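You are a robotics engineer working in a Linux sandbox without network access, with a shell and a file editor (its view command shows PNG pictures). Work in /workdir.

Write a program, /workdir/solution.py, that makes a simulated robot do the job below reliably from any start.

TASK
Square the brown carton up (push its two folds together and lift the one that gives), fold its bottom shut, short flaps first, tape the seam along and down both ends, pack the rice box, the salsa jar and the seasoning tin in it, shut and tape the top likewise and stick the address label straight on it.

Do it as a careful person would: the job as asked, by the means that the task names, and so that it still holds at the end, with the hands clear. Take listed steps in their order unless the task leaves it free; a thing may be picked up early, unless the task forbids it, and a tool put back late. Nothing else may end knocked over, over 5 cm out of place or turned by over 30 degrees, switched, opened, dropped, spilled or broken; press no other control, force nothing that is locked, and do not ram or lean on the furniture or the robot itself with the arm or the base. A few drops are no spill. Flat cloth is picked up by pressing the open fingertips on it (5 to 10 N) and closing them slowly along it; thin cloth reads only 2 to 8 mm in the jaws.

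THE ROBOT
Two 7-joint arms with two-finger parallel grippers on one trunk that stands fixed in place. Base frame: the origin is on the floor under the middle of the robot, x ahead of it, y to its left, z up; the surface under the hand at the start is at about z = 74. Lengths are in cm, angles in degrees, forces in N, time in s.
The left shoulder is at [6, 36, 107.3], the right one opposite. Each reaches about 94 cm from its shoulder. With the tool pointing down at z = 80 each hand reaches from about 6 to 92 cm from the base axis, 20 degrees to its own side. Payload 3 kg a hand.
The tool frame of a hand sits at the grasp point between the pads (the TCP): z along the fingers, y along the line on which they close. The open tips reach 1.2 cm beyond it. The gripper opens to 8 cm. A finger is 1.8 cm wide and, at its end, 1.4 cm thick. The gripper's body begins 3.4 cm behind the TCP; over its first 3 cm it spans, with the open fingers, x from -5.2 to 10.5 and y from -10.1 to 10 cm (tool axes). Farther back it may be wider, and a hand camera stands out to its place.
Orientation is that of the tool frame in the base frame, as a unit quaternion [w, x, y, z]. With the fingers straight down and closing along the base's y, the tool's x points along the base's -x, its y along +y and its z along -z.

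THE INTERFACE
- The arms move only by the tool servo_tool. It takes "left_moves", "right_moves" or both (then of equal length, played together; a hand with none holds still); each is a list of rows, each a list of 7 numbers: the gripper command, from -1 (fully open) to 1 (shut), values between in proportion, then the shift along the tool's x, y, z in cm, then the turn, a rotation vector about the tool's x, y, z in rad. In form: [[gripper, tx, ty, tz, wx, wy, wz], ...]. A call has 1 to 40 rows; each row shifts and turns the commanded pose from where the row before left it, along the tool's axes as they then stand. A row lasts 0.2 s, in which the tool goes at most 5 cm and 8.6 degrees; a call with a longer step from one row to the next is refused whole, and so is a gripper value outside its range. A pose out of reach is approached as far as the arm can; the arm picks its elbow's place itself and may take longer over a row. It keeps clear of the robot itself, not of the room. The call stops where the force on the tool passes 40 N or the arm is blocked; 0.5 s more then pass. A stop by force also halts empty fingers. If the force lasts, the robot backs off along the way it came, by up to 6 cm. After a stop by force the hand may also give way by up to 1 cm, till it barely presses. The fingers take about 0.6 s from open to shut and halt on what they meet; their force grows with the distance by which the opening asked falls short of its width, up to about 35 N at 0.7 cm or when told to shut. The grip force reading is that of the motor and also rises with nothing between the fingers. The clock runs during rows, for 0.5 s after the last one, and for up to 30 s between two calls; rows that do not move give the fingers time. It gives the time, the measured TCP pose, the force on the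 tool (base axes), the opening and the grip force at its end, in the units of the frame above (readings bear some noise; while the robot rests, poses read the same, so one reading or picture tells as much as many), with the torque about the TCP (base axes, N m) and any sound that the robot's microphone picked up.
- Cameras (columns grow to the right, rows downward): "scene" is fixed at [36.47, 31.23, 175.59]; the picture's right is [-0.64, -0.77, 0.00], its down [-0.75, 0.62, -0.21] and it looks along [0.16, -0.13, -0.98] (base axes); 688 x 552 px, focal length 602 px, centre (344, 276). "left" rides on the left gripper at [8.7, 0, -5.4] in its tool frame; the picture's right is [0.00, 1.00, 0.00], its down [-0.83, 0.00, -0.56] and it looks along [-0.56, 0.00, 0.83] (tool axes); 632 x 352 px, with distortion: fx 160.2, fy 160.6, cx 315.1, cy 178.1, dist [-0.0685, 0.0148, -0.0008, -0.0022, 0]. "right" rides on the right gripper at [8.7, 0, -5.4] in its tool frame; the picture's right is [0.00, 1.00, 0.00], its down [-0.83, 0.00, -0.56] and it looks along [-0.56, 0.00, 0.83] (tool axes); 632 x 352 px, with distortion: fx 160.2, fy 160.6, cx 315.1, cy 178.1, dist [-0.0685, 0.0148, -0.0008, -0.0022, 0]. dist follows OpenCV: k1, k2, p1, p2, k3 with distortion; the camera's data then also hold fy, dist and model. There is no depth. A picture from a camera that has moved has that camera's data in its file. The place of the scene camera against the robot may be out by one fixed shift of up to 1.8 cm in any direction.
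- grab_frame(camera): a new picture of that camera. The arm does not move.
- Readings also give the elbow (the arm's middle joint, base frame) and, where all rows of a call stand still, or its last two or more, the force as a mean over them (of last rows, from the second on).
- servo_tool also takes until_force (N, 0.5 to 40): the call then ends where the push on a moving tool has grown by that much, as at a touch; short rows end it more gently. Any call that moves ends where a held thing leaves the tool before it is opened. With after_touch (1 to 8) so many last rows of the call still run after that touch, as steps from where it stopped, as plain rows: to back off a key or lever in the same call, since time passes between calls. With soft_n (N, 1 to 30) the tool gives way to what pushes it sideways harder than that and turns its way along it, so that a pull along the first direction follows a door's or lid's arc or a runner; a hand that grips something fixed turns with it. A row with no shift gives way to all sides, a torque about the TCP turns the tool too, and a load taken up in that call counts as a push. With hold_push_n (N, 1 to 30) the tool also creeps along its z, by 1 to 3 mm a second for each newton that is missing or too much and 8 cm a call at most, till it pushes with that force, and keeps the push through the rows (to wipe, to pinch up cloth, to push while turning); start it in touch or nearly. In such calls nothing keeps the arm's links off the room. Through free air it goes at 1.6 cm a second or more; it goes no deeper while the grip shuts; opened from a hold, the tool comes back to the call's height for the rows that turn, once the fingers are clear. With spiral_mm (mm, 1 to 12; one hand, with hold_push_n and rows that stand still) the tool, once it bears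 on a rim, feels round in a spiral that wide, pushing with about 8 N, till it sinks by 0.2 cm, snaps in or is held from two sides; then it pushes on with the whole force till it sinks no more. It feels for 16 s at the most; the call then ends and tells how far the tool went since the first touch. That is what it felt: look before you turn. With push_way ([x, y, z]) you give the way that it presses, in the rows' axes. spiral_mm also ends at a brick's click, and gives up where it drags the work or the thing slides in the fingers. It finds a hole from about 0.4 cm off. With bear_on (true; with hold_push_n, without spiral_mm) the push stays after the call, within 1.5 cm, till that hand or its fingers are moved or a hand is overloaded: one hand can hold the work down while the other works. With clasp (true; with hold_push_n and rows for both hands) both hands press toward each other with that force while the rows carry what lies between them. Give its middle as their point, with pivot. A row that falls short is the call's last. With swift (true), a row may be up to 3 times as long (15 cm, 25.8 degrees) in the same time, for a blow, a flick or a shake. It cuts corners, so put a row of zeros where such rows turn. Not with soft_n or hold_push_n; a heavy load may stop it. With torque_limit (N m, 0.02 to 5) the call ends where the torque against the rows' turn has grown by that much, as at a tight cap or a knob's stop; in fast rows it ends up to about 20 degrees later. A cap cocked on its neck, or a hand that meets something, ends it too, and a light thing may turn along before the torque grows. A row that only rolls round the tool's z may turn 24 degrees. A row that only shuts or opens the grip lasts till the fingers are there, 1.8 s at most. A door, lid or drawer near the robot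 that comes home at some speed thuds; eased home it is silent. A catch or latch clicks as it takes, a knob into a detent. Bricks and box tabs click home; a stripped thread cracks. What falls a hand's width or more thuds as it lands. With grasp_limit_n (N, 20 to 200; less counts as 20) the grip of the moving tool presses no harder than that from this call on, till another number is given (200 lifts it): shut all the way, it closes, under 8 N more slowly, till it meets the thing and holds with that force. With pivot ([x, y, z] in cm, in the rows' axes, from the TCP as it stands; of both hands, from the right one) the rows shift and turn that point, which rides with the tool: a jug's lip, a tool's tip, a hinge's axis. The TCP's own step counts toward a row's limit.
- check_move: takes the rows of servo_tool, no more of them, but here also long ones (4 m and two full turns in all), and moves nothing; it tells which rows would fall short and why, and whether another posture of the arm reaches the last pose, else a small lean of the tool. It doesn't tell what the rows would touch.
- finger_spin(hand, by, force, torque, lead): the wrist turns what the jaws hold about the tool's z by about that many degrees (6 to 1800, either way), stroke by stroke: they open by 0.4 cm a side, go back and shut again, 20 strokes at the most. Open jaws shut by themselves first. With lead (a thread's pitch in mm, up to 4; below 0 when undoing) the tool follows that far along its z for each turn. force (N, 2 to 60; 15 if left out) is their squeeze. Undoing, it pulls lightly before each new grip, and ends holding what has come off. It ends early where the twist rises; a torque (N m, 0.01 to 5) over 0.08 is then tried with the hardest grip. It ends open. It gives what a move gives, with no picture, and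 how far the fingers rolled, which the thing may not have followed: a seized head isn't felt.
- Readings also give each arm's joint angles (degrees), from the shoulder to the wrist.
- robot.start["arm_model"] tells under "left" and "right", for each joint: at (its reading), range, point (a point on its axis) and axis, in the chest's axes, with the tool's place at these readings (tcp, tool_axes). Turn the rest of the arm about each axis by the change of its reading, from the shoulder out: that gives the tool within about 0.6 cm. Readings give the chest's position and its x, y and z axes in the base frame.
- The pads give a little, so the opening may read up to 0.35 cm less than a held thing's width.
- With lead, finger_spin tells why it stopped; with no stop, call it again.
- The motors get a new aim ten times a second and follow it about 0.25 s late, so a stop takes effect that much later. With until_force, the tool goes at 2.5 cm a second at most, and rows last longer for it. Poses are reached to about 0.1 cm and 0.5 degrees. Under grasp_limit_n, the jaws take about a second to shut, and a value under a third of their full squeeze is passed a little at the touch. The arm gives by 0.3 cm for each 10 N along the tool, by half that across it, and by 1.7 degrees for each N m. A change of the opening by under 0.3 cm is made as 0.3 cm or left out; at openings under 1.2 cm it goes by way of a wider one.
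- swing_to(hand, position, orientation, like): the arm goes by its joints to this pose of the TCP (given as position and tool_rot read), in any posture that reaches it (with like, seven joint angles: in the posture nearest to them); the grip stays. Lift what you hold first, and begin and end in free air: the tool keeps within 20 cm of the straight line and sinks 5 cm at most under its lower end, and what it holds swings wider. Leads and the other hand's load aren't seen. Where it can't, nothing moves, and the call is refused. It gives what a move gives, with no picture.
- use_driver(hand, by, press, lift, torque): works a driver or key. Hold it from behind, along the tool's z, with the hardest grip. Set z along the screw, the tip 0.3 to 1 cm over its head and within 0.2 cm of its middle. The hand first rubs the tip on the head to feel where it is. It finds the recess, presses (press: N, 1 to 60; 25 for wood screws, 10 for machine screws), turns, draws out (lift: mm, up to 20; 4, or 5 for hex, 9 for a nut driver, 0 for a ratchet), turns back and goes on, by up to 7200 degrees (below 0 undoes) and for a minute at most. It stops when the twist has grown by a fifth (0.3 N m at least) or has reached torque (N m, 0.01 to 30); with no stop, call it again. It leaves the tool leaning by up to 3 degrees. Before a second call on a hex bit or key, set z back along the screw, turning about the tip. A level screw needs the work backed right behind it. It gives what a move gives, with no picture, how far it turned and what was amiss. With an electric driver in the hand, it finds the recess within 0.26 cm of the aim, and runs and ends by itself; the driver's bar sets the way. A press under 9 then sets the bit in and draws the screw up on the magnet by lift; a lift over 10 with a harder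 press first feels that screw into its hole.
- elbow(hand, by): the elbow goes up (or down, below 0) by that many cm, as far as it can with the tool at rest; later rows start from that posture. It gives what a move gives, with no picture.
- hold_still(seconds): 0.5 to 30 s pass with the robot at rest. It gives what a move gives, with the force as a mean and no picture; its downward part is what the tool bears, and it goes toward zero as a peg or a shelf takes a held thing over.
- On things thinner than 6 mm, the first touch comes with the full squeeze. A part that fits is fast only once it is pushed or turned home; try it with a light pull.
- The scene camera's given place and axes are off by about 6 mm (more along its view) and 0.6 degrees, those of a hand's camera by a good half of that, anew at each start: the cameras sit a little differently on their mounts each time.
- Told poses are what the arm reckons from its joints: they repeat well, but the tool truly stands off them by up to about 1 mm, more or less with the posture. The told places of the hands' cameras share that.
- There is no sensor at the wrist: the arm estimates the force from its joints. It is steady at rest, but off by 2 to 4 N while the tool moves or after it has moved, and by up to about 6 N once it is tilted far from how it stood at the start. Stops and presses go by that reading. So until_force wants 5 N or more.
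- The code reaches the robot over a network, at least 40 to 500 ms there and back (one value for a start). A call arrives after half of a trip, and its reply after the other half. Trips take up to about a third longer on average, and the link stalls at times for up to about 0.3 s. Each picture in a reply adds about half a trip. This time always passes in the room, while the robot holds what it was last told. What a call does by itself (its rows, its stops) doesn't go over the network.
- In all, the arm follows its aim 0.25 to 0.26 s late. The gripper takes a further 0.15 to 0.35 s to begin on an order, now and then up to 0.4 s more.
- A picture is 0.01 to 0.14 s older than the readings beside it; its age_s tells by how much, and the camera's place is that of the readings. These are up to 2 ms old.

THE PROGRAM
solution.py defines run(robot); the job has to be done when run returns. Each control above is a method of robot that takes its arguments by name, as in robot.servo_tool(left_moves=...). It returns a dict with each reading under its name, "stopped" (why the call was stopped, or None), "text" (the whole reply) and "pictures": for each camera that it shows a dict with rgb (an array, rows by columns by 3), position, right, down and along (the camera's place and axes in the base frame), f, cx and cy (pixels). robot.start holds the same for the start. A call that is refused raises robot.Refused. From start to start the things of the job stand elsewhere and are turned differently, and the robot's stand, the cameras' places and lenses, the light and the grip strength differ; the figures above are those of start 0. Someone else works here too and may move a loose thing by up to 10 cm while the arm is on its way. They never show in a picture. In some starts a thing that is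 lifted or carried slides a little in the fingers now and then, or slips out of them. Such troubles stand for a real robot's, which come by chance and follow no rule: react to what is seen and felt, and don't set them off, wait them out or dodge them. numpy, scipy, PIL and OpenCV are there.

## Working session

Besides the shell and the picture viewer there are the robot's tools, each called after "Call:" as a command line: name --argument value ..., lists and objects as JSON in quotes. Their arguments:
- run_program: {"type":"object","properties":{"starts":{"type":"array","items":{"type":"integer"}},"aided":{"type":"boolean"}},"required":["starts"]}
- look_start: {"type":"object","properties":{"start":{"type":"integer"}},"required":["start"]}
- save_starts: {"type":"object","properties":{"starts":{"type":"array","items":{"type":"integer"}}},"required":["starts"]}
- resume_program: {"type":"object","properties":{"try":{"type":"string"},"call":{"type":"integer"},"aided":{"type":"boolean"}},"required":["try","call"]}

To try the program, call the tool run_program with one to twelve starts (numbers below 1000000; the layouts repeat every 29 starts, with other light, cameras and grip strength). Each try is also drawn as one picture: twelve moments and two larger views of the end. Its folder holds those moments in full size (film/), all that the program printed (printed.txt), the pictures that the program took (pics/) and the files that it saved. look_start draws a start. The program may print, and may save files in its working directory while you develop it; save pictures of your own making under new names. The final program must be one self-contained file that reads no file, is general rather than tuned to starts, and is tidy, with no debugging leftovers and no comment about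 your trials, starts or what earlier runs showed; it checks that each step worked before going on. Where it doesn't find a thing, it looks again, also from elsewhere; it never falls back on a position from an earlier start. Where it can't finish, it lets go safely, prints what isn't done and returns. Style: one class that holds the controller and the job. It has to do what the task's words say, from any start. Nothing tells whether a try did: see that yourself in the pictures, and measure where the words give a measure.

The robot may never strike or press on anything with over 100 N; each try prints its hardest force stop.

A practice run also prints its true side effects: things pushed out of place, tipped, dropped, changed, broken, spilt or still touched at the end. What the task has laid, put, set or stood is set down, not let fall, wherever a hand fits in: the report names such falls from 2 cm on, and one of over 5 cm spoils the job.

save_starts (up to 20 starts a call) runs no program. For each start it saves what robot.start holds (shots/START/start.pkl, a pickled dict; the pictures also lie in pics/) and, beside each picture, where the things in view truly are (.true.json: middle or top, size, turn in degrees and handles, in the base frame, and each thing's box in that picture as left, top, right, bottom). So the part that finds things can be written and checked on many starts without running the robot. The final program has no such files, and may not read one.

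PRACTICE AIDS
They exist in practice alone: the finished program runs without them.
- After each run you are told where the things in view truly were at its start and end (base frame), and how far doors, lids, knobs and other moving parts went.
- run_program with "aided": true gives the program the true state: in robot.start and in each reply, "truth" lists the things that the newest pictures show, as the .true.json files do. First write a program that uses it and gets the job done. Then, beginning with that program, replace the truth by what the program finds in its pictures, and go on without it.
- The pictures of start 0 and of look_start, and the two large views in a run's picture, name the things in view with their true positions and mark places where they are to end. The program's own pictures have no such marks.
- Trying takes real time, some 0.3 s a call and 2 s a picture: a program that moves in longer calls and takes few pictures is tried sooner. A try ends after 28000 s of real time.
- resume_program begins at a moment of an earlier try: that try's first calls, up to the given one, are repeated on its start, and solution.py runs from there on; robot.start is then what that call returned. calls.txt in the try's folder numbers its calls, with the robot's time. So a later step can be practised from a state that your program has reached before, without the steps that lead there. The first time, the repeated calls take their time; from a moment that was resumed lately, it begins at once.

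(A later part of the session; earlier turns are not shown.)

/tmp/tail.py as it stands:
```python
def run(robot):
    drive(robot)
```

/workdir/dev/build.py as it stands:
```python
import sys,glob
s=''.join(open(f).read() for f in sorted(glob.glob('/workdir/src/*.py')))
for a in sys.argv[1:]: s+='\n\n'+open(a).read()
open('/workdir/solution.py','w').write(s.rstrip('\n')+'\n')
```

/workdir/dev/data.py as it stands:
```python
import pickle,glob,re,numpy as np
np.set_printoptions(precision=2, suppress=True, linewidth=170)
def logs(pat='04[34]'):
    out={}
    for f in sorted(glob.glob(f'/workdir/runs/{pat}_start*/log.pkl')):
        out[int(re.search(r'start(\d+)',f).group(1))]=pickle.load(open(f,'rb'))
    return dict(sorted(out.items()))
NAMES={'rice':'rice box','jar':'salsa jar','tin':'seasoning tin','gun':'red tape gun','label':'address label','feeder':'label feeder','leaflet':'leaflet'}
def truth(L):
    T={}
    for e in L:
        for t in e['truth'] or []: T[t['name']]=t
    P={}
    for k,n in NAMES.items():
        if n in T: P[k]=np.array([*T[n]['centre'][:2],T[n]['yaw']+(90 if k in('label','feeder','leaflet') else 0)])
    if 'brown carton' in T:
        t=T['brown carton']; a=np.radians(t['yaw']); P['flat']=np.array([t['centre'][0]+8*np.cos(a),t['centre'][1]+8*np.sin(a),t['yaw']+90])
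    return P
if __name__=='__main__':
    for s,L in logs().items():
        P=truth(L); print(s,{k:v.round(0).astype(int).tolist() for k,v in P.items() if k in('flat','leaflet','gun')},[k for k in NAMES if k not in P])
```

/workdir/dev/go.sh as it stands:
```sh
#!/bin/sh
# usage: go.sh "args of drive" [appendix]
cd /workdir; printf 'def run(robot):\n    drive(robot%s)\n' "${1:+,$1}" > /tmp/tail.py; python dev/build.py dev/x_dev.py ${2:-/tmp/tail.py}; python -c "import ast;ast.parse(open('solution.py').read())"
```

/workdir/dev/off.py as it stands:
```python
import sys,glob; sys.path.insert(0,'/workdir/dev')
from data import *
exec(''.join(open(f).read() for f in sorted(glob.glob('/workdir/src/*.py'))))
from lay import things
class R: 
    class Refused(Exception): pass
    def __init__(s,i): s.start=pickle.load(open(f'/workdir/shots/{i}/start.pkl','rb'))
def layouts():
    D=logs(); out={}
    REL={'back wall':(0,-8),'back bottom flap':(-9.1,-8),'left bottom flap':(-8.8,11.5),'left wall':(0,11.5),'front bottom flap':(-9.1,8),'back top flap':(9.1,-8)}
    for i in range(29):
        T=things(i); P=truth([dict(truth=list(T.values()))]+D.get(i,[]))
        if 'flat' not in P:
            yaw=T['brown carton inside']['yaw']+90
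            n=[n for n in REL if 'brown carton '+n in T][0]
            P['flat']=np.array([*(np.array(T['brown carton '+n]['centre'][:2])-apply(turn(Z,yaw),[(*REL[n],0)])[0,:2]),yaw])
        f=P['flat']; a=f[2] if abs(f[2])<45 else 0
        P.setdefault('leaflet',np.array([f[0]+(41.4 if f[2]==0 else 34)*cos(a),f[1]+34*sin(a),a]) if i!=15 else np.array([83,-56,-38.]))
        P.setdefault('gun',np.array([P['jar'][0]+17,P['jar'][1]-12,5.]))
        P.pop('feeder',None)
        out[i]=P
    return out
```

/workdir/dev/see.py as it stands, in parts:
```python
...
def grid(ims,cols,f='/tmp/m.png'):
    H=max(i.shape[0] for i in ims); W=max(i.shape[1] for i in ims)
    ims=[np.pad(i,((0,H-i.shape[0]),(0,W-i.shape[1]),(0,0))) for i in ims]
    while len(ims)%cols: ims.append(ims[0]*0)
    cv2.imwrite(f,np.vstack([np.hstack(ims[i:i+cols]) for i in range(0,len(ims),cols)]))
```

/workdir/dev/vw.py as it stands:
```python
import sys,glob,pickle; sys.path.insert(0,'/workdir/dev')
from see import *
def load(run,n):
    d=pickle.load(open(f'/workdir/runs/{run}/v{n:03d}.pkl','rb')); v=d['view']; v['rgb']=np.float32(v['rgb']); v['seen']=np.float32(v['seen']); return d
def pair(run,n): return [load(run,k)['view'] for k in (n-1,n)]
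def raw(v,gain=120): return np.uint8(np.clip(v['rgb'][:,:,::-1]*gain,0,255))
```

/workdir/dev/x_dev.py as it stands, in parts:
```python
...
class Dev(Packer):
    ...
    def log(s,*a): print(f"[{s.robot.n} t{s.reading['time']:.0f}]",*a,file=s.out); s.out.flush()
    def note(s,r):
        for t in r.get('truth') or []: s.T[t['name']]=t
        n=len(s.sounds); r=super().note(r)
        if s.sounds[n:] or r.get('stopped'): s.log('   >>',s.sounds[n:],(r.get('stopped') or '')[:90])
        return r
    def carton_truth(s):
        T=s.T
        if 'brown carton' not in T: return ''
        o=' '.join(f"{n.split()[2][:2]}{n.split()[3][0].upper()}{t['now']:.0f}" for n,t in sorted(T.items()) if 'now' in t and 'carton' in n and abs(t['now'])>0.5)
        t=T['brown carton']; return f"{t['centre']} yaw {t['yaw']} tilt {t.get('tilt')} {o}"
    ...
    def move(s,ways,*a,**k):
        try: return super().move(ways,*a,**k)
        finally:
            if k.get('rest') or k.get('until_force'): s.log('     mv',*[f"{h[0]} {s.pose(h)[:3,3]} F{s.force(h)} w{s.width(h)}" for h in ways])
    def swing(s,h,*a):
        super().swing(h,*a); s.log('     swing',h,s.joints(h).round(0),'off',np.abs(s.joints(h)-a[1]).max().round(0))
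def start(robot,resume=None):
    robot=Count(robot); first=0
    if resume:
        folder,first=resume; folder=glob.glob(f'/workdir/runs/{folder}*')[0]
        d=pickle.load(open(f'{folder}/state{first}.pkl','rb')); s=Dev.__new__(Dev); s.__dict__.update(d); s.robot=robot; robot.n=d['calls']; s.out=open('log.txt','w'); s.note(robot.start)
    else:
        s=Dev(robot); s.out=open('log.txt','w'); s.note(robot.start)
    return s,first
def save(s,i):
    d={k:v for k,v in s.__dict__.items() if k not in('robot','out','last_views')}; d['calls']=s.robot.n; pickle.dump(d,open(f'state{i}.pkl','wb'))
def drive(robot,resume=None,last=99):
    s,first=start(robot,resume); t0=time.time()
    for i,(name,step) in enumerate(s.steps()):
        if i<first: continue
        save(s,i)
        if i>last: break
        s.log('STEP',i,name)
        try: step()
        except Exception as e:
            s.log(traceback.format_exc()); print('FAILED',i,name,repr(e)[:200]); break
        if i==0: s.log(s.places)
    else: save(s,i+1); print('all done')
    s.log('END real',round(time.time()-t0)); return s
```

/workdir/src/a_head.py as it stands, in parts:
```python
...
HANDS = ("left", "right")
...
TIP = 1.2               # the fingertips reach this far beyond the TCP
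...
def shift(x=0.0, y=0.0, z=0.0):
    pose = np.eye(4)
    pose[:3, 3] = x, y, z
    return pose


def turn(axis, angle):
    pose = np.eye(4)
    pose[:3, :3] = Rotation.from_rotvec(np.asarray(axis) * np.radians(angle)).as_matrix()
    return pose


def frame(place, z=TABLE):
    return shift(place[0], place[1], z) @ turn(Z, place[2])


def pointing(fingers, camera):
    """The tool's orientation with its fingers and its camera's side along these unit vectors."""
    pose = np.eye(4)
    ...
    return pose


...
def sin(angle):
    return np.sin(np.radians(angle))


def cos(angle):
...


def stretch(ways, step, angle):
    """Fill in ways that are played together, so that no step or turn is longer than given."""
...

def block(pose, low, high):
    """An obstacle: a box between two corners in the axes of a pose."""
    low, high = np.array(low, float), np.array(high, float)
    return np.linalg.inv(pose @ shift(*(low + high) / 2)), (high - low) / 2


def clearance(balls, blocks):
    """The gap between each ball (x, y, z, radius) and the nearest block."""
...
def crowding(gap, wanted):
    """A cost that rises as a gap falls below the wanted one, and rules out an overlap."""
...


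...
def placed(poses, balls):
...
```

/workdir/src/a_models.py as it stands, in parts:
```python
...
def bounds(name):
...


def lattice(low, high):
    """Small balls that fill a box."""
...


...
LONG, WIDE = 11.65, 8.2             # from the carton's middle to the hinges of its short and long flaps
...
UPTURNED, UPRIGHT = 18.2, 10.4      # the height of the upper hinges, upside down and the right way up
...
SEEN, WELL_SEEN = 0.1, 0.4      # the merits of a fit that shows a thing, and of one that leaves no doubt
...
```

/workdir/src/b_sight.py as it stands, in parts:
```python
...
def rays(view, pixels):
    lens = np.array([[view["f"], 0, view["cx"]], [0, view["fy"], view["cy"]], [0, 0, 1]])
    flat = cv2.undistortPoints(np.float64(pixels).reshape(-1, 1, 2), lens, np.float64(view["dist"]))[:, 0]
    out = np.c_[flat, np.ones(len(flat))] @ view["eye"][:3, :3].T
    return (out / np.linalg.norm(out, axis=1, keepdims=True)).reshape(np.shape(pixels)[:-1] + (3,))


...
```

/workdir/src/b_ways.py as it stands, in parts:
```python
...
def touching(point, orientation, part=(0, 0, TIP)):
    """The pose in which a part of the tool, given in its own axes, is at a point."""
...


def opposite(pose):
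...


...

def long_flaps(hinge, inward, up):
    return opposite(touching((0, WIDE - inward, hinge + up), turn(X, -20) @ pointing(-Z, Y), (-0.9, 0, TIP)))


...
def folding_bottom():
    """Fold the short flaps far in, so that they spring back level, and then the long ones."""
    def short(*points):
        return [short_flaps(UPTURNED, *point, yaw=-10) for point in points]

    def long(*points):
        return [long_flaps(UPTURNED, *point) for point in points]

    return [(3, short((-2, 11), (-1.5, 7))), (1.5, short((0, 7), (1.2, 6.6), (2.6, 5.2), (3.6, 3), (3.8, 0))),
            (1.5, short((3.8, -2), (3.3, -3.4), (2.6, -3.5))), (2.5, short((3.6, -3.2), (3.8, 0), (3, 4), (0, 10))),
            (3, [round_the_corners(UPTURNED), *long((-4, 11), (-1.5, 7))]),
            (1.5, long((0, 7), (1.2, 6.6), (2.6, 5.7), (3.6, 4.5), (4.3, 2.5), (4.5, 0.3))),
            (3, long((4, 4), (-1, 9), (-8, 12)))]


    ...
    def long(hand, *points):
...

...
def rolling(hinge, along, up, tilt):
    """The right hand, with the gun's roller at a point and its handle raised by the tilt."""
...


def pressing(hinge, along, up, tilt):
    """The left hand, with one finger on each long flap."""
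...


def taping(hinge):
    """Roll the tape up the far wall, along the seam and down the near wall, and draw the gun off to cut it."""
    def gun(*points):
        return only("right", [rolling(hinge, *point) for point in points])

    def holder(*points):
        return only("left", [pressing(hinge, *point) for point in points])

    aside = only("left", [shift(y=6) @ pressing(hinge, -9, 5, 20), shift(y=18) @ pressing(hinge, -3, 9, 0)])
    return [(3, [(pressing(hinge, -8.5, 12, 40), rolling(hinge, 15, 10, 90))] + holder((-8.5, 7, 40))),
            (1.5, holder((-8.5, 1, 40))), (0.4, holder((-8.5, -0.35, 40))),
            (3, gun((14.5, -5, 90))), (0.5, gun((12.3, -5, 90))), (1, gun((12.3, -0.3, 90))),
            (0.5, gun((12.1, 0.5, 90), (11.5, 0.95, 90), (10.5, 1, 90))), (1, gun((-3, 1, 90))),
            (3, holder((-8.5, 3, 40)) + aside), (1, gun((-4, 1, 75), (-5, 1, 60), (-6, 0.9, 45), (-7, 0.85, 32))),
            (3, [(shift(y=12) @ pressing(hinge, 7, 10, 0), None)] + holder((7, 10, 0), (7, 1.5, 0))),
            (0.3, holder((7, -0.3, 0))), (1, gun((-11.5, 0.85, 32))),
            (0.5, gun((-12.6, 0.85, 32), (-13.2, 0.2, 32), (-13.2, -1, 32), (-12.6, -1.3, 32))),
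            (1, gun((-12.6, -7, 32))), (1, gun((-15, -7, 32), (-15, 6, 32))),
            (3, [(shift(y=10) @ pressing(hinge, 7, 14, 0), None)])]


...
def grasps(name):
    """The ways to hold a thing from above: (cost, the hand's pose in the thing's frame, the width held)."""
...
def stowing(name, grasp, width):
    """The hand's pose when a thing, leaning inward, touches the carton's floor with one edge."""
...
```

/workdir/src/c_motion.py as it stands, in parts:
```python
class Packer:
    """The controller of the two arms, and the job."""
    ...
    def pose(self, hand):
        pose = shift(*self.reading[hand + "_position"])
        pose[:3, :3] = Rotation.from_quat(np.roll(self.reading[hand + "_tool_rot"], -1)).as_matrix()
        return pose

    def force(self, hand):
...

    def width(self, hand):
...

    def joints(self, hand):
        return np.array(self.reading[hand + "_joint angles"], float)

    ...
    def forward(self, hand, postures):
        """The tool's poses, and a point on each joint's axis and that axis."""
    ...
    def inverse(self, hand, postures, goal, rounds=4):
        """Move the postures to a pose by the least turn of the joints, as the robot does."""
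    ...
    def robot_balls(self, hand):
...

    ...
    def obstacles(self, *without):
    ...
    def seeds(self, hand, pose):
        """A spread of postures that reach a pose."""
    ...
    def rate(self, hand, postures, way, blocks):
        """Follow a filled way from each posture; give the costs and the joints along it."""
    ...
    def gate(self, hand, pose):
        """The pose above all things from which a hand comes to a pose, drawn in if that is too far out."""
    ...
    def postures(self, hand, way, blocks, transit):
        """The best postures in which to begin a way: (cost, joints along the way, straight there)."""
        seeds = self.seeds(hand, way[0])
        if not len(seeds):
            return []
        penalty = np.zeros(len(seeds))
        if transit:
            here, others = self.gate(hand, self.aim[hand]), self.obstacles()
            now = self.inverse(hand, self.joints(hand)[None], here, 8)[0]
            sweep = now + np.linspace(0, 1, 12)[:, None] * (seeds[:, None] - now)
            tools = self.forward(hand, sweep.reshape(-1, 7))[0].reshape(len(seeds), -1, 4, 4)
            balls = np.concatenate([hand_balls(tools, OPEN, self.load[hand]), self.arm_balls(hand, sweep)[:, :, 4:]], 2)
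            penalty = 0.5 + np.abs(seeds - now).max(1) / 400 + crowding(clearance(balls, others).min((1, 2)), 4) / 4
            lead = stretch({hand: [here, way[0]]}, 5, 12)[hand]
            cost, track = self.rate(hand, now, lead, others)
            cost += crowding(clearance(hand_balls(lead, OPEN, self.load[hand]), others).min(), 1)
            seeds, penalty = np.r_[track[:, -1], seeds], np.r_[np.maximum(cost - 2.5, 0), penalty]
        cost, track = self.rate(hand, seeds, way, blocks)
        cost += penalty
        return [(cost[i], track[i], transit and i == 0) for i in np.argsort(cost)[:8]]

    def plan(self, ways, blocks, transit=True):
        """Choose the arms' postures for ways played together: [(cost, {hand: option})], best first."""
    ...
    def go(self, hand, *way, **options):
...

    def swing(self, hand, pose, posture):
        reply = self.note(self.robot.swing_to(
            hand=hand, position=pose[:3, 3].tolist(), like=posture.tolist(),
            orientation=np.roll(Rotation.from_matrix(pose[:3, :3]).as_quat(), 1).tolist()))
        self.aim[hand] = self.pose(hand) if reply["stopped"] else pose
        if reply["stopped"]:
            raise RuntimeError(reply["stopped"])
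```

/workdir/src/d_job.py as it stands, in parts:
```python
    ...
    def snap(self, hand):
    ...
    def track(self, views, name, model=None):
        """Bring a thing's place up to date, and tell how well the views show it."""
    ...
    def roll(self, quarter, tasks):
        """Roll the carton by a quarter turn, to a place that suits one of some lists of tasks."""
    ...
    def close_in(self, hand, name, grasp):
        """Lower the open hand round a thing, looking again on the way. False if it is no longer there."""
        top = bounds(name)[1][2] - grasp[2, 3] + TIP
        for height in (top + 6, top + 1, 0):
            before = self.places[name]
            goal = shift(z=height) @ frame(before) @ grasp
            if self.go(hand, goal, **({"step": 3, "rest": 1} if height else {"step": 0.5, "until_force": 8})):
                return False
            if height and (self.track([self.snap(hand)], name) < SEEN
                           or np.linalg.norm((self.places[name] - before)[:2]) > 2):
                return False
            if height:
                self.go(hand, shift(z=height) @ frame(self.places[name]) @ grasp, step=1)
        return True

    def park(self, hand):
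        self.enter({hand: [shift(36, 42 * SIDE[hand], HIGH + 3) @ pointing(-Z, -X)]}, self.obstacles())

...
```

View /workdir/runs/049_start22/film.png

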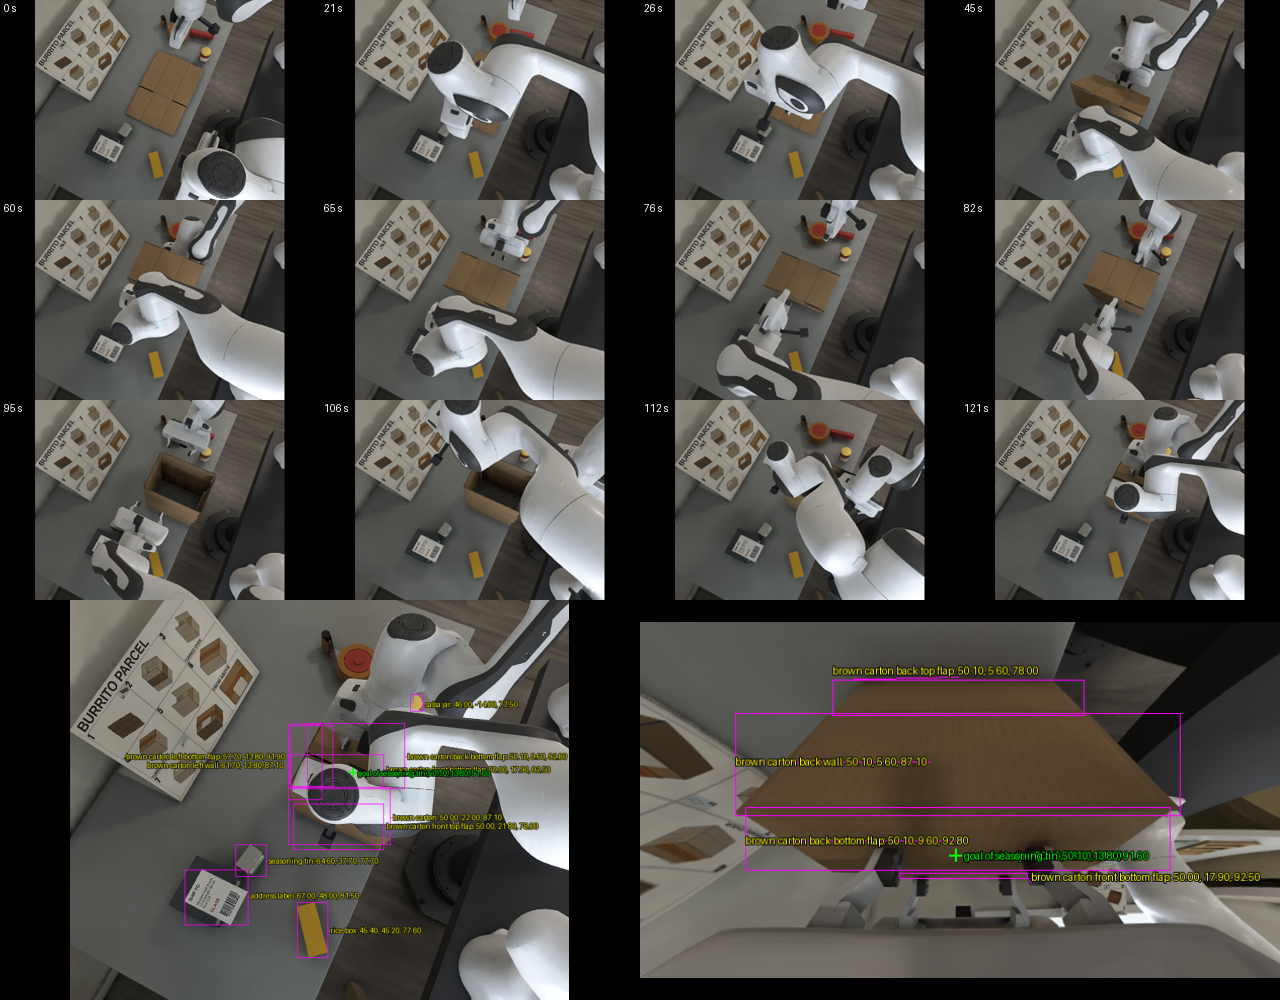

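```bash
cd /workdir; cat >> dev/x_dev.py <<'E'
def attach(robot,folder,step,calls):
    s,_=start(robot,(folder,step)); s.robot.n=calls; s.out=sys.stdout
    s.aim={h:s.pose(h) for h in HANDS}; s.opening={h:round(s.width(h)*2)/2 for h in HANDS}; return s
def status(s,tag=''):
    o=[]
    for h in HANDS:
        off=np.linalg.inv(s.aim[h])@s.pose(h)
        o.append(f"{h[0]} d{s.pose(h)[:3,3]-s.aim[h][:3,3]} r{np.degrees(Rotation.from_matrix(off[:3,:3]).as_rotvec())} F{s.force(h)} q{s.joints(h).round(0)}")
    a,b=s.robot_balls('left')[4:,None],s.robot_balls('right')[None,4:]
    g=np.linalg.norm(a[...,:3]-b[...,:3],axis=-1)-a[...,3]-b[...,3]
    print(tag,re.sub(' +',' ',' | '.join(o)).replace('. ',' '),f'gap {g.min():.1f}',np.unravel_index(g.argmin(),g.shape)[0]+4,np.unravel_index(g.argmin(),g.shape)[1]+4)
import sys,re
E
cat > /tmp/t.py <<'E'
def run(robot):
    f='049_start3' if robot.start['left_position'][0]>55 else '049_start22'
    s=attach(robot,f,3,47); pose=frame(s.places['carton']); print(s.places['carton'])
    for p in [(-1.5,7),(0,7),(1.2,6.6),(2.6,5.7),(3.6,4.5),(4.3,2.5),(4.4,1.6),(4.45,1.0),(4.5,0.6),(4.5,0.3),(4.5,0.0)]:
        try: Packer.move(s,{h:[pose@t] for h,t in zip(HANDS,long_flaps(UPTURNED,*p))},1,7,rest=2)
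        except RuntimeError as e: print(e)
        if p[1]<3: s.note(s.robot.grab_frame(camera='right')); status(s,p); print('    ',s.carton_truth())
E
dev/go.sh "" /tmp/t.py
```

```text
(no output)
```

Call:
resume_program --try "049_start3" --call 47 --aided true

```text
start 3: the program ran to its end; ended at 146 s after 17 calls; force stops 0; side effects: parcel back bottom is still touched; parcel front bottom is still touched; picture: runs/050_start3/film.png
truly, at the start (base frame, cm): brown carton middle [71.5, 24.0, 74.2], turned -90.0 degrees; rice box middle [68.6, 59.7, 77.6], turned 41.0 degrees; brown carton inside top [67.0, 24.0, 82.3], turned -90.0 degrees; salsa jar middle [61.0, -9.8, 77.5], turned -90.0 degrees; seasoning tin middle [59.7, 42.1, 77.7], turned -154.0 degrees; address label middle [82.0, 53.0, 81.5], turned -90.0 degrees; tortilla warmer middle [13.5, 73.5, 77.0], turned 0.0 degrees; brown carton back bottom flap middle [62.4, 8.0, 75.1], turned to 0.0 degrees (shut 90.0, open 0.0); brown carton right bottom flap middle [62.8, 4.5, 74.5], turned to -0.0 degrees (shut 90.0, open 0.0); brown carton back wall middle [71.5, 8.0, 75.1], turned to 178.0 degrees (shut 90.0, open 0.0); handle holder middle [16.5, 91.0, 74.9], turned 0.0 degrees; brown carton back top flap middle [80.6, 8.0, 75.1], turned to 0.0 degrees (shut 90.0, open 0.0); brown carton front bottom flap middle [62.4, 24.0, 74.2], turned to 0.0 degrees (shut 90.0, open 0.0); warming stone middle [5.0, 93.5, 74.9], turned 90.0 degrees; red tape gun middle [75.4, -18.1, 76.9], turned 10.0 degrees; brown carton left bottom flap middle [62.8, 27.5, 74.8], turned to 0.0 degrees (shut 90.0, open 0.0)
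truly, at the end (base frame, cm): brown carton middle [61.3, 20.3, 87.1], turned 174.0 degrees; rice box middle [68.6, 59.7, 77.6], turned 41.0 degrees; brown carton inside top [60.5, 12.2, 91.6], turned 174.0 degrees; salsa jar middle [61.0, -9.8, 77.5], turned -90.0 degrees; seasoning tin middle [59.7, 42.1, 77.7], turned -154.0 degrees; address label middle [82.0, 53.0, 81.5], turned -90.0 degrees; brown carton front bottom flap middle [60.9, 16.3, 92.2], turned to 90.3 degrees (shut 90.0, open 0.0); brown carton back bottom flap middle [60.1, 8.1, 92.2], turned to 90.3 degrees (shut 90.0, open 0.0); brown carton back wall middle [59.7, 4.0, 87.1], turned to 90.1 degrees (shut 90.0, open 0.0); brown carton right bottom flap middle [52.9, 12.9, 91.8], turned to 90.0 degrees (shut 90.0, open 0.0); brown carton left bottom flap middle [68.1, 11.4, 91.8], turned to 90.0 degrees (shut 90.0, open 0.0); brown carton right wall middle [48.9, 13.3, 87.1], turned to 89.9 degrees (shut 90.0, open 0.0); brown carton left wall middle [72.1, 11.0, 87.1], turned to 89.9 degrees (shut 90.0, open 0.0); brown carton back top flap middle [59.7, 4.1, 78.0], turned to 0.4 degrees (shut 90.0, open 0.0); brown carton front top flap middle [61.3, 20.2, 78.0], turned to 1.2 degrees (shut 90.0, open 0.0); brown carton right top flap middle [48.9, 13.3, 78.4], turned to 0.0 degrees (shut 90.0, open 0.0)
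truly, parts that move: brown carton back bottom flap turns from 90 (shut) to 0 (open) degrees: 0 at the start, 0 to 90.3 on the way, 90.3 at the end; brown carton right bottom flap turns from 90 (shut) to 0 (open) degrees: -0 at the start, -0 to 158.6 on the way, 90 at the end; brown carton back wall turns from 90 (shut) to 0 (open) degrees: 178 at the start, 45 to 178 on the way, 90.1 at the end; brown carton back top flap turns from 90 (shut) to 0 (open) degrees: 0 at the start, 0 to 3.6 on the way, 0.4 at the end; brown carton front bottom flap turns from 90 (shut) to 0 (open) degrees: 0 at the start, 0 to 90.3 on the way, 90.3 at the end; brown carton left bottom flap turns from 90 (shut) to 0 (open) degrees: 0 at the start, 0 to 159.2 on the way, 90 at the end; brown carton left wall turns from 90 (shut) to 0 (open) degrees: 2 at the start, 2 to 135 on the way, 89.9 at the end; brown carton left top flap turns from 90 (shut) to 0 (open) degrees: 0 at the start, 0 to 0 on the way, 0 at the end
[59.7 12.2 -5.3]
(4.3, 2.5) l d[ 0.1 -0.1 0.3] r[ 0.2 -0.5 -0.4] F[-1.1 -2.8 7.5] q[-56 38 75 123 -23 45 -65.] | r d[0.1 0.1 0.6] r[ 0.2 -0.6 0.3] F[2.6 0.5 8.5] q[ -1 31 41 106 -7 36 -45.] gap 4.4 28 28
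     [61.3, 20.4, 87.1] yaw 174.0 tilt 90 baB56 baW90 frB60 frT2 leB88 leW90 riB88
(4.4, 1.6) l d[ 0 -0.1 0.4] r[ 0.1 -0.5 -0.3] F[ 0.7 -3.2 7.7] q[-55 38 73 123 -24 44 -64.] | r d[0.1 0.1 0.5] r[ 0.2 -0.6 0.2] F[1 2 8.9] q[ -0 32 41 106 -8 35 -45.] gap 4.1 28 28
     [61.3, 20.3, 87.1] yaw 174.0 tilt 90 baB66 baW90 frB69 frT1 leB88 leW90 riB88
(4.45, 1.0) l d[ 0 -0.2 0.5] r[-0 -0.4 -0.3] F[ 0.1 -3.2 11.6] q[-54 39 72 123 -24 43 -64.] | r d[0.1 0.3 0.8] r[ 0.2 -0.6 0.3] F[ 1.3 3.7 12.9] q[ 0 33 40 106 -8 34 -45.] gap 3.7 28 28
     [61.3, 20.4, 87.1] yaw 174.0 tilt 90 baB71 baW90 frB78 frT2 leB89 leW90 riB89
(4.5, 0.6) l d[ 0 -0.3 0.5] r[-0.2 -0.4 -0.2] F[ 1.9 -5.1 9.7] q[-54 39 72 123 -25 42 -64.] | r d[0.1 0.3 0.8] r[ 0.2 -0.6 0.3] F[ 1.7 5 12 ] q[ 1 33 40 106 -8 34 -45.] gap 3.6 28 28
     [61.3, 20.4, 87.1] yaw 174.0 tilt 90 baB78 baW90 frB85 frT2 leB89 leW90 riB89
(4.5, 0.3) l d[ 0 -0.3 0.5] r[-0.2 -0.4 -0.2] F[ 0.2 -4.5 10.6] q[-53 39 71 123 -25 42 -64.] | r d[0.1 0.3 0.8] r[ 0.2 -0.6 0.3] F[ 1.3 5.7 11.3] q[ 1 34 40 106 -9 34 -44.] gap 3.5 28 28
     [61.3, 20.4, 87.1] yaw 174.0 tilt 90 baB85 baW90 frB90 frT2 leB90 leW90 riB90
(4.5, 0.0) l d[ 0 -0.3 0.8] r[-0.2 -0.4 -0.2] F[ 0.4 -5.8 17.8] q[-53 39 71 123 -25 42 -64.] | r d[0.1 0.3 0.8] r[ 0.2 -0.6 0.3] F[ 1.1 4.9 12.4] q[ 1 34 40 106 -9 33 -44.] gap 3.5 28 28
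     [61.3, 20.3, 87.1] yaw 174.0 tilt 90 baB90 baW90 frB90 frT1 leB90 leW90 riB90
```

```bash
cd /workdir; cat > /tmp/a.py <<'E'
from off import *
import pickle
s=Packer.__new__(Packer); s.__dict__.update(pickle.load(open('runs/049_start0/state8.pkl','rb')))
grasp=grasps('rice')[0][1]; P=shift(z=112-80.6)@frame((42.9,61.2,20.5))@grasp
s.reading=dict(s.reading)
def put(h,P):
    q=s.inverse(h,s.joints(h)[None],P,30)[0][0]; s.reading[h+'_joint angles']=q; s.reading[h+'_position']=P[:3,3]; s.reading[h+'_tool_rot']=np.roll(Rotation.from_matrix(P[:3,:3]).as_quat(),1); s.aim[h]=P; print(h,q.round(0))
put('left',P); put('right',shift(36,-42,115)@pointing(-Z,-X))
s.load['left']=placed(np.linalg.inv(grasp), lattice(*bounds('rice'))); del s.places['rice']
end=frame(s.places['carton'])@stowing('rice',grasp,4)
ways={'left':[shift(z=20)@end,end]}
for c,ch in s.plan(ways,s.obstacles('carton')): o=ch['left']; print(round(c,1),o[1][0].round(0),o[2])
lead=stretch({'left':[P,s.gate('left',ways['left'][0])]},5,12)['left']
c,tr=s.rate('left',s.joints('left')[None],lead,s.obstacles()); print(c,tr[0,::3].round(0), s.arms['left']['range'])
E
dev/py /tmp/a.py; ls runs/049_start0/film; cat > /tmp/b.py <<'E'
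from vw import *
a=[raw(load('049_start0',n)['view'],150) for n in (96,97,110,111)]
grid(a,2)
E
dev/py /tmp/b.py
```

```text
left [-140.   42.  120.  128.  -36.   79.   16.]
right [-37. -50.  19. 147.  15.  81. -27.]
1.1 [-46. -37.  60. 129.  32.  66.  92.] False
1.1 [-51. -42.  62. 129.  37.  69.  88.] False
1.1 [-52. -44.  63. 128.  39.  70.  87.] False
1.3 [-61. -55.  65. 127.  50.  79.  80.] False
1.3 [-62. -58.  65. 127.  51.  80.  79.] False
1.7 [-69. -71.  63. 126.  61.  91.  73.] False
1.8 [-39. -31.  55. 130.  25.  63.  98.] False
2.0 [-71. -73.  63. 125.  63.  93.  72.] False
[35.59] [[-140.   42.  120.  128.  -36.   79.   16.]
 [-142.   39.  135.  137.  -27.   72.   53.]
 [-139.   31.  149.  139.  -18.   64.   89.]
 [-139.   17.  164.  131.  -10.   59.  119.]] [[-164.  -99. -164.    6. -164.  -33. -209.]
 [ 164.   99.  164.  174.  164.  179.  119.]]
00_0s.png
01_31s.png
02_59s.png
03_76s.png
04_96s.png
05_113s.png
06_147s.png
07_176s.png
08_212s.png
09_250s.png
10_318s.png
11_370s.png
```

View /tmp/m.png

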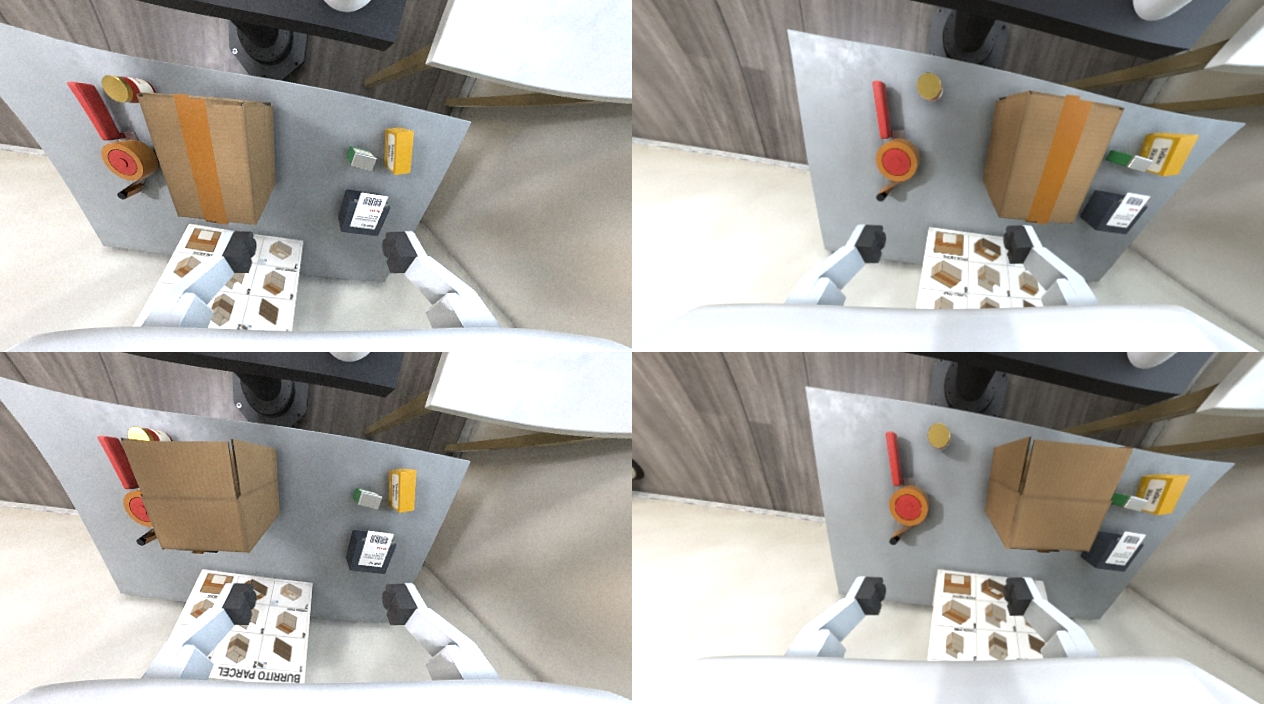

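```bash
cd /workdir; cat >> /tmp/a.py <<'E'
def dev(h,q0,q1):
    sw=q0+np.linspace(0,1,21)[:,None]*(q1-q0); T=s.forward(h,sw)[0][:,:3,3]
    d=T[-1]-T[0]; u=np.clip((T-T[0])@d/(d@d+1e-9),0,1)
    return np.linalg.norm(T-T[0]-u[:,None]*d,axis=1).max().round(1), (min(T[0,2],T[-1,2])-T[:,2].min()).round(1)
for c,ch in s.plan(ways,s.obstacles('carton')): print(dev('left',s.joints('left'),ch['left'][1][0]),end=' ')
print()
for q in s.seeds('left',s.gate('left',ways['left'][0])): print(q.round(0),dev('left',s.joints('left'),q))
print(dev('right',np.array([-12,43,64,88,69,42,66.]),np.array([-76,61,121,130,-49,92,53.])))
E
dev/py /tmp/a.py | tail -n +16 | sed 's/np.float64//g; s/  */ /g'
```

```text
((13.2), (13.0)) ((13.0), (12.8)) ((12.9), (12.7)) ((12.6), (12.6)) ((12.6), (12.5)) ((12.3), (12.3)) ((13.7), (13.4)) ((12.3), (12.3)) 
[-82. -92. 57. 124. 75. 111. 66.] ((12.3), (11.7))
[-71. -73. 63. 125. 63. 93. 72.] ((12.3), (12.3))
[-79. -87. 59. 124. 72. 106. 67.] ((12.2), (11.8))
[ -71. 56. 116. 126. -56. 85. -203.] ((5.4), (0.0))
[-69. -71. 63. 126. 61. 91. 73.] ((12.3), (12.3))
[-61. -55. 65. 127. 50. 79. 80.] ((12.6), (12.6))
[-62. -58. 65. 127. 51. 80. 79.] ((12.6), (12.5))
[-51. -42. 62. 129. 37. 69. 88.] ((13.0), (12.8))
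[-52. -44. 63. 128. 39. 70. 87.] ((12.9), (12.7))
[-39. -31. 55. 130. 25. 63. 98.] ((13.7), (13.4))
[-46. -37. 60. 129. 32. 66. 92.] ((13.2), (13.0))
[-31. -26. 49. 130. 19. 61. 102.] ((14.3), (14.0))
[-32. -27. 50. 130. 20. 61. 102.] ((14.2), (13.9))
[ -44. 99. 129. 123. -85. 126. -190.] ((5.1), (0.0))
[-29. -25. 47. 130. 17. 60. 104.] ((14.6), (14.2))
[ 2. -17. 20. 131. 3. 58. 115.] ((17.3), (17.1))
[ 106. -52. -64. 127. -53. 81. -205.] ((16.6), (16.3))
[ 101. -44. -63. 127. -46. 76. -209.] ((17.6), (17.3))
[ 93. 99. -127. 123. 80. 119. 65.] ((53.6), (42.2))
[ 125. 47. -116. 128. 43. 73. 85.] ((44.0), (40.9))
[ 120. 54. -115. 127. 49. 78. 80.] ((45.8), (41.8))
[ 115. 64. -116. 126. 56. 85. 76.] ((48.0), (42.7))
[ 111. 71. -117. 125. 61. 91. 73.] ((49.6), (43.0))
[ 136. -99. -51. 123. -85. 126. -190.] ((38.5), (11.0))
((8.3), (0.4))
```

```bash
cd /workdir; python - <<'E'
s=open('src/c_motion.py').read()
s=s.replace('''            penalty = 0.5 + np.abs(seeds - now).max(1) / 400 + crowding(clearance(balls, others).min((1, 2)), 4) / 4
''','''            penalty = 0.5 + np.abs(seeds - now).max(1) / 400 + crowding(clearance(balls, others).min((1, 2)), 4) / 4
            penalty += (stray(tools) / 2) ** 2
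''')
s=s.replace('''    def swing(self, hand, pose, posture):
        reply =''','''    def swing(self, hand, pose, posture, halvings=2):
        """Go to a pose by the joints, in parts if the tool would stray too far from the straight line."""
        sweep = np.linspace(self.joints(hand), posture, 13)
        tools = self.forward(hand, sweep)[0]
        if halvings and stray(tools) > 0.7:
            tools[6, :3, 3] = tools[[0, -1], :3, 3].mean(0)
            middle = self.inverse(hand, sweep[6:7], tools[6], 10)[0]
            self.swing(hand, self.forward(hand, middle)[0][0], middle[0], halvings - 1)
            return self.swing(hand, pose, posture, halvings - 1)
        reply =''')
open('src/c_motion.py','w').write(s)
s=open('src/a_head.py').read()
s=s.replace('''def block(pose''','''def stray(poses):
    """How far a swing through these poses leaves the straight line, as a share of what the robot allows."""
    points = poses[..., :3, 3]
    line = np.linspace(points[..., 0, :], points[..., -1, :], points.shape[-2], axis=-2)
    return np.maximum(np.linalg.norm(points - line, axis=-1).max(-1) / 20, (line[..., 2].min(-1) - points[..., 2].min(-1)) / 5)


def block(pose''')
open('src/a_head.py','w').write(s)
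s=open('src/b_ways.py').read()
s=s.replace('''def long_flaps(hinge, inward, up):
    return opposite(touching((0, WIDE - inward, hinge + up), turn(X, -20) @''','''def long_flaps(hinge, inward, up, lean=20):
    return opposite(touching((0, WIDE - inward, hinge + up), turn(X, -lean) @''')
s=s.replace("return [long_flaps(UPTURNED, *point) for point in points]","return [long_flaps(UPTURNED, *point, 25) for point in points]")
s=s.replace('''*long((-4, 11), (-1.5, 7))]),
            (1.5, long((0, 7), (1.2, 6.6), (2.6, 5.7), (3.6, 4.5), (4.3, 2.5), (4.5, 0.3))),
''','''*long((-4, 11), (-1.5, 4.6))]),
            (0.8, long(*((radius * sin(angle), radius * cos(angle)) for radius, angle in np.linspace((4.6, 0), (5, 88), 9)))),
''')
s=s.replace("(1, gun((-15, -7, 32), (-15, 6, 32))),","(1, gun((-15, -7, 33), (-19, -7, 46), (-23.5, -7, 60))),")
s=s.replace("(3, [(shift(y=10) @ pressing(hinge, 7, 14, 0), None)])]","(3, [(shift(y=10) @ pressing(hinge, 7, 14, 0), rolling(hinge, -23.5, 4, 60))])]")
open('src/b_ways.py','w').write(s)
s=open('src/d_job.py').read()
a=s.index("        top = bounds(name)[1][2] - grasp"); b=s.index("    def park(")
s=s[:a]+'''        top = bounds(name)[1][2] - grasp[2, 3] + TIP
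        for height in (top + 6, top + 1):
            before = self.places[name]
            self.go(hand, shift(z=height) @ frame(before) @ grasp, step=3, rest=1)
            if self.track([self.snap(hand)], name) < SEEN or np.linalg.norm((self.places[name] - before)[:2]) > 1.5:
                return False
        self.places[name] = before
        return not self.go(hand, frame(before) @ grasp, step=0.5, until_force=8)

'''+s[b:]
open('src/d_job.py','w').write(s)
s=open('dev/x_dev.py').read()
s=s.replace("s.log(traceback.format_exc());","s.log(traceback.format_exc()[-700:]); save(s,99); status(s,'',s.out);")
s=s.replace("def status(s,tag=''):","def status(s,tag='',file=None):").replace("np.unravel_index(g.argmin(),g.shape)[1]+4)","np.unravel_index(g.argmin(),g.shape)[1]+4,file=file)")
s=s.replace("def swing(s,h,*a):\n        super().swing(h,*a); s.log(","def swing(s,h,*a):\n        super().swing(h,*a); len(a)==2 and s.log(")
open('dev/x_dev.py','w').write(s)
E
cat > dev/lg <<'E'
#!/bin/sh
# lg run_startN fromStep [toStep]
sed -n "/STEP $2 /,/STEP ${3:-99} /p" /workdir/runs/$1/log.txt | sed 's/  */ /g; s/\[ /[/g; s/ \]/]/g; s/np.float64//g; s/array//g' | cut -c1-${W:-170}
E
chmod +x dev/lg; dev/go.sh ""
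```

```text
(no output)
```

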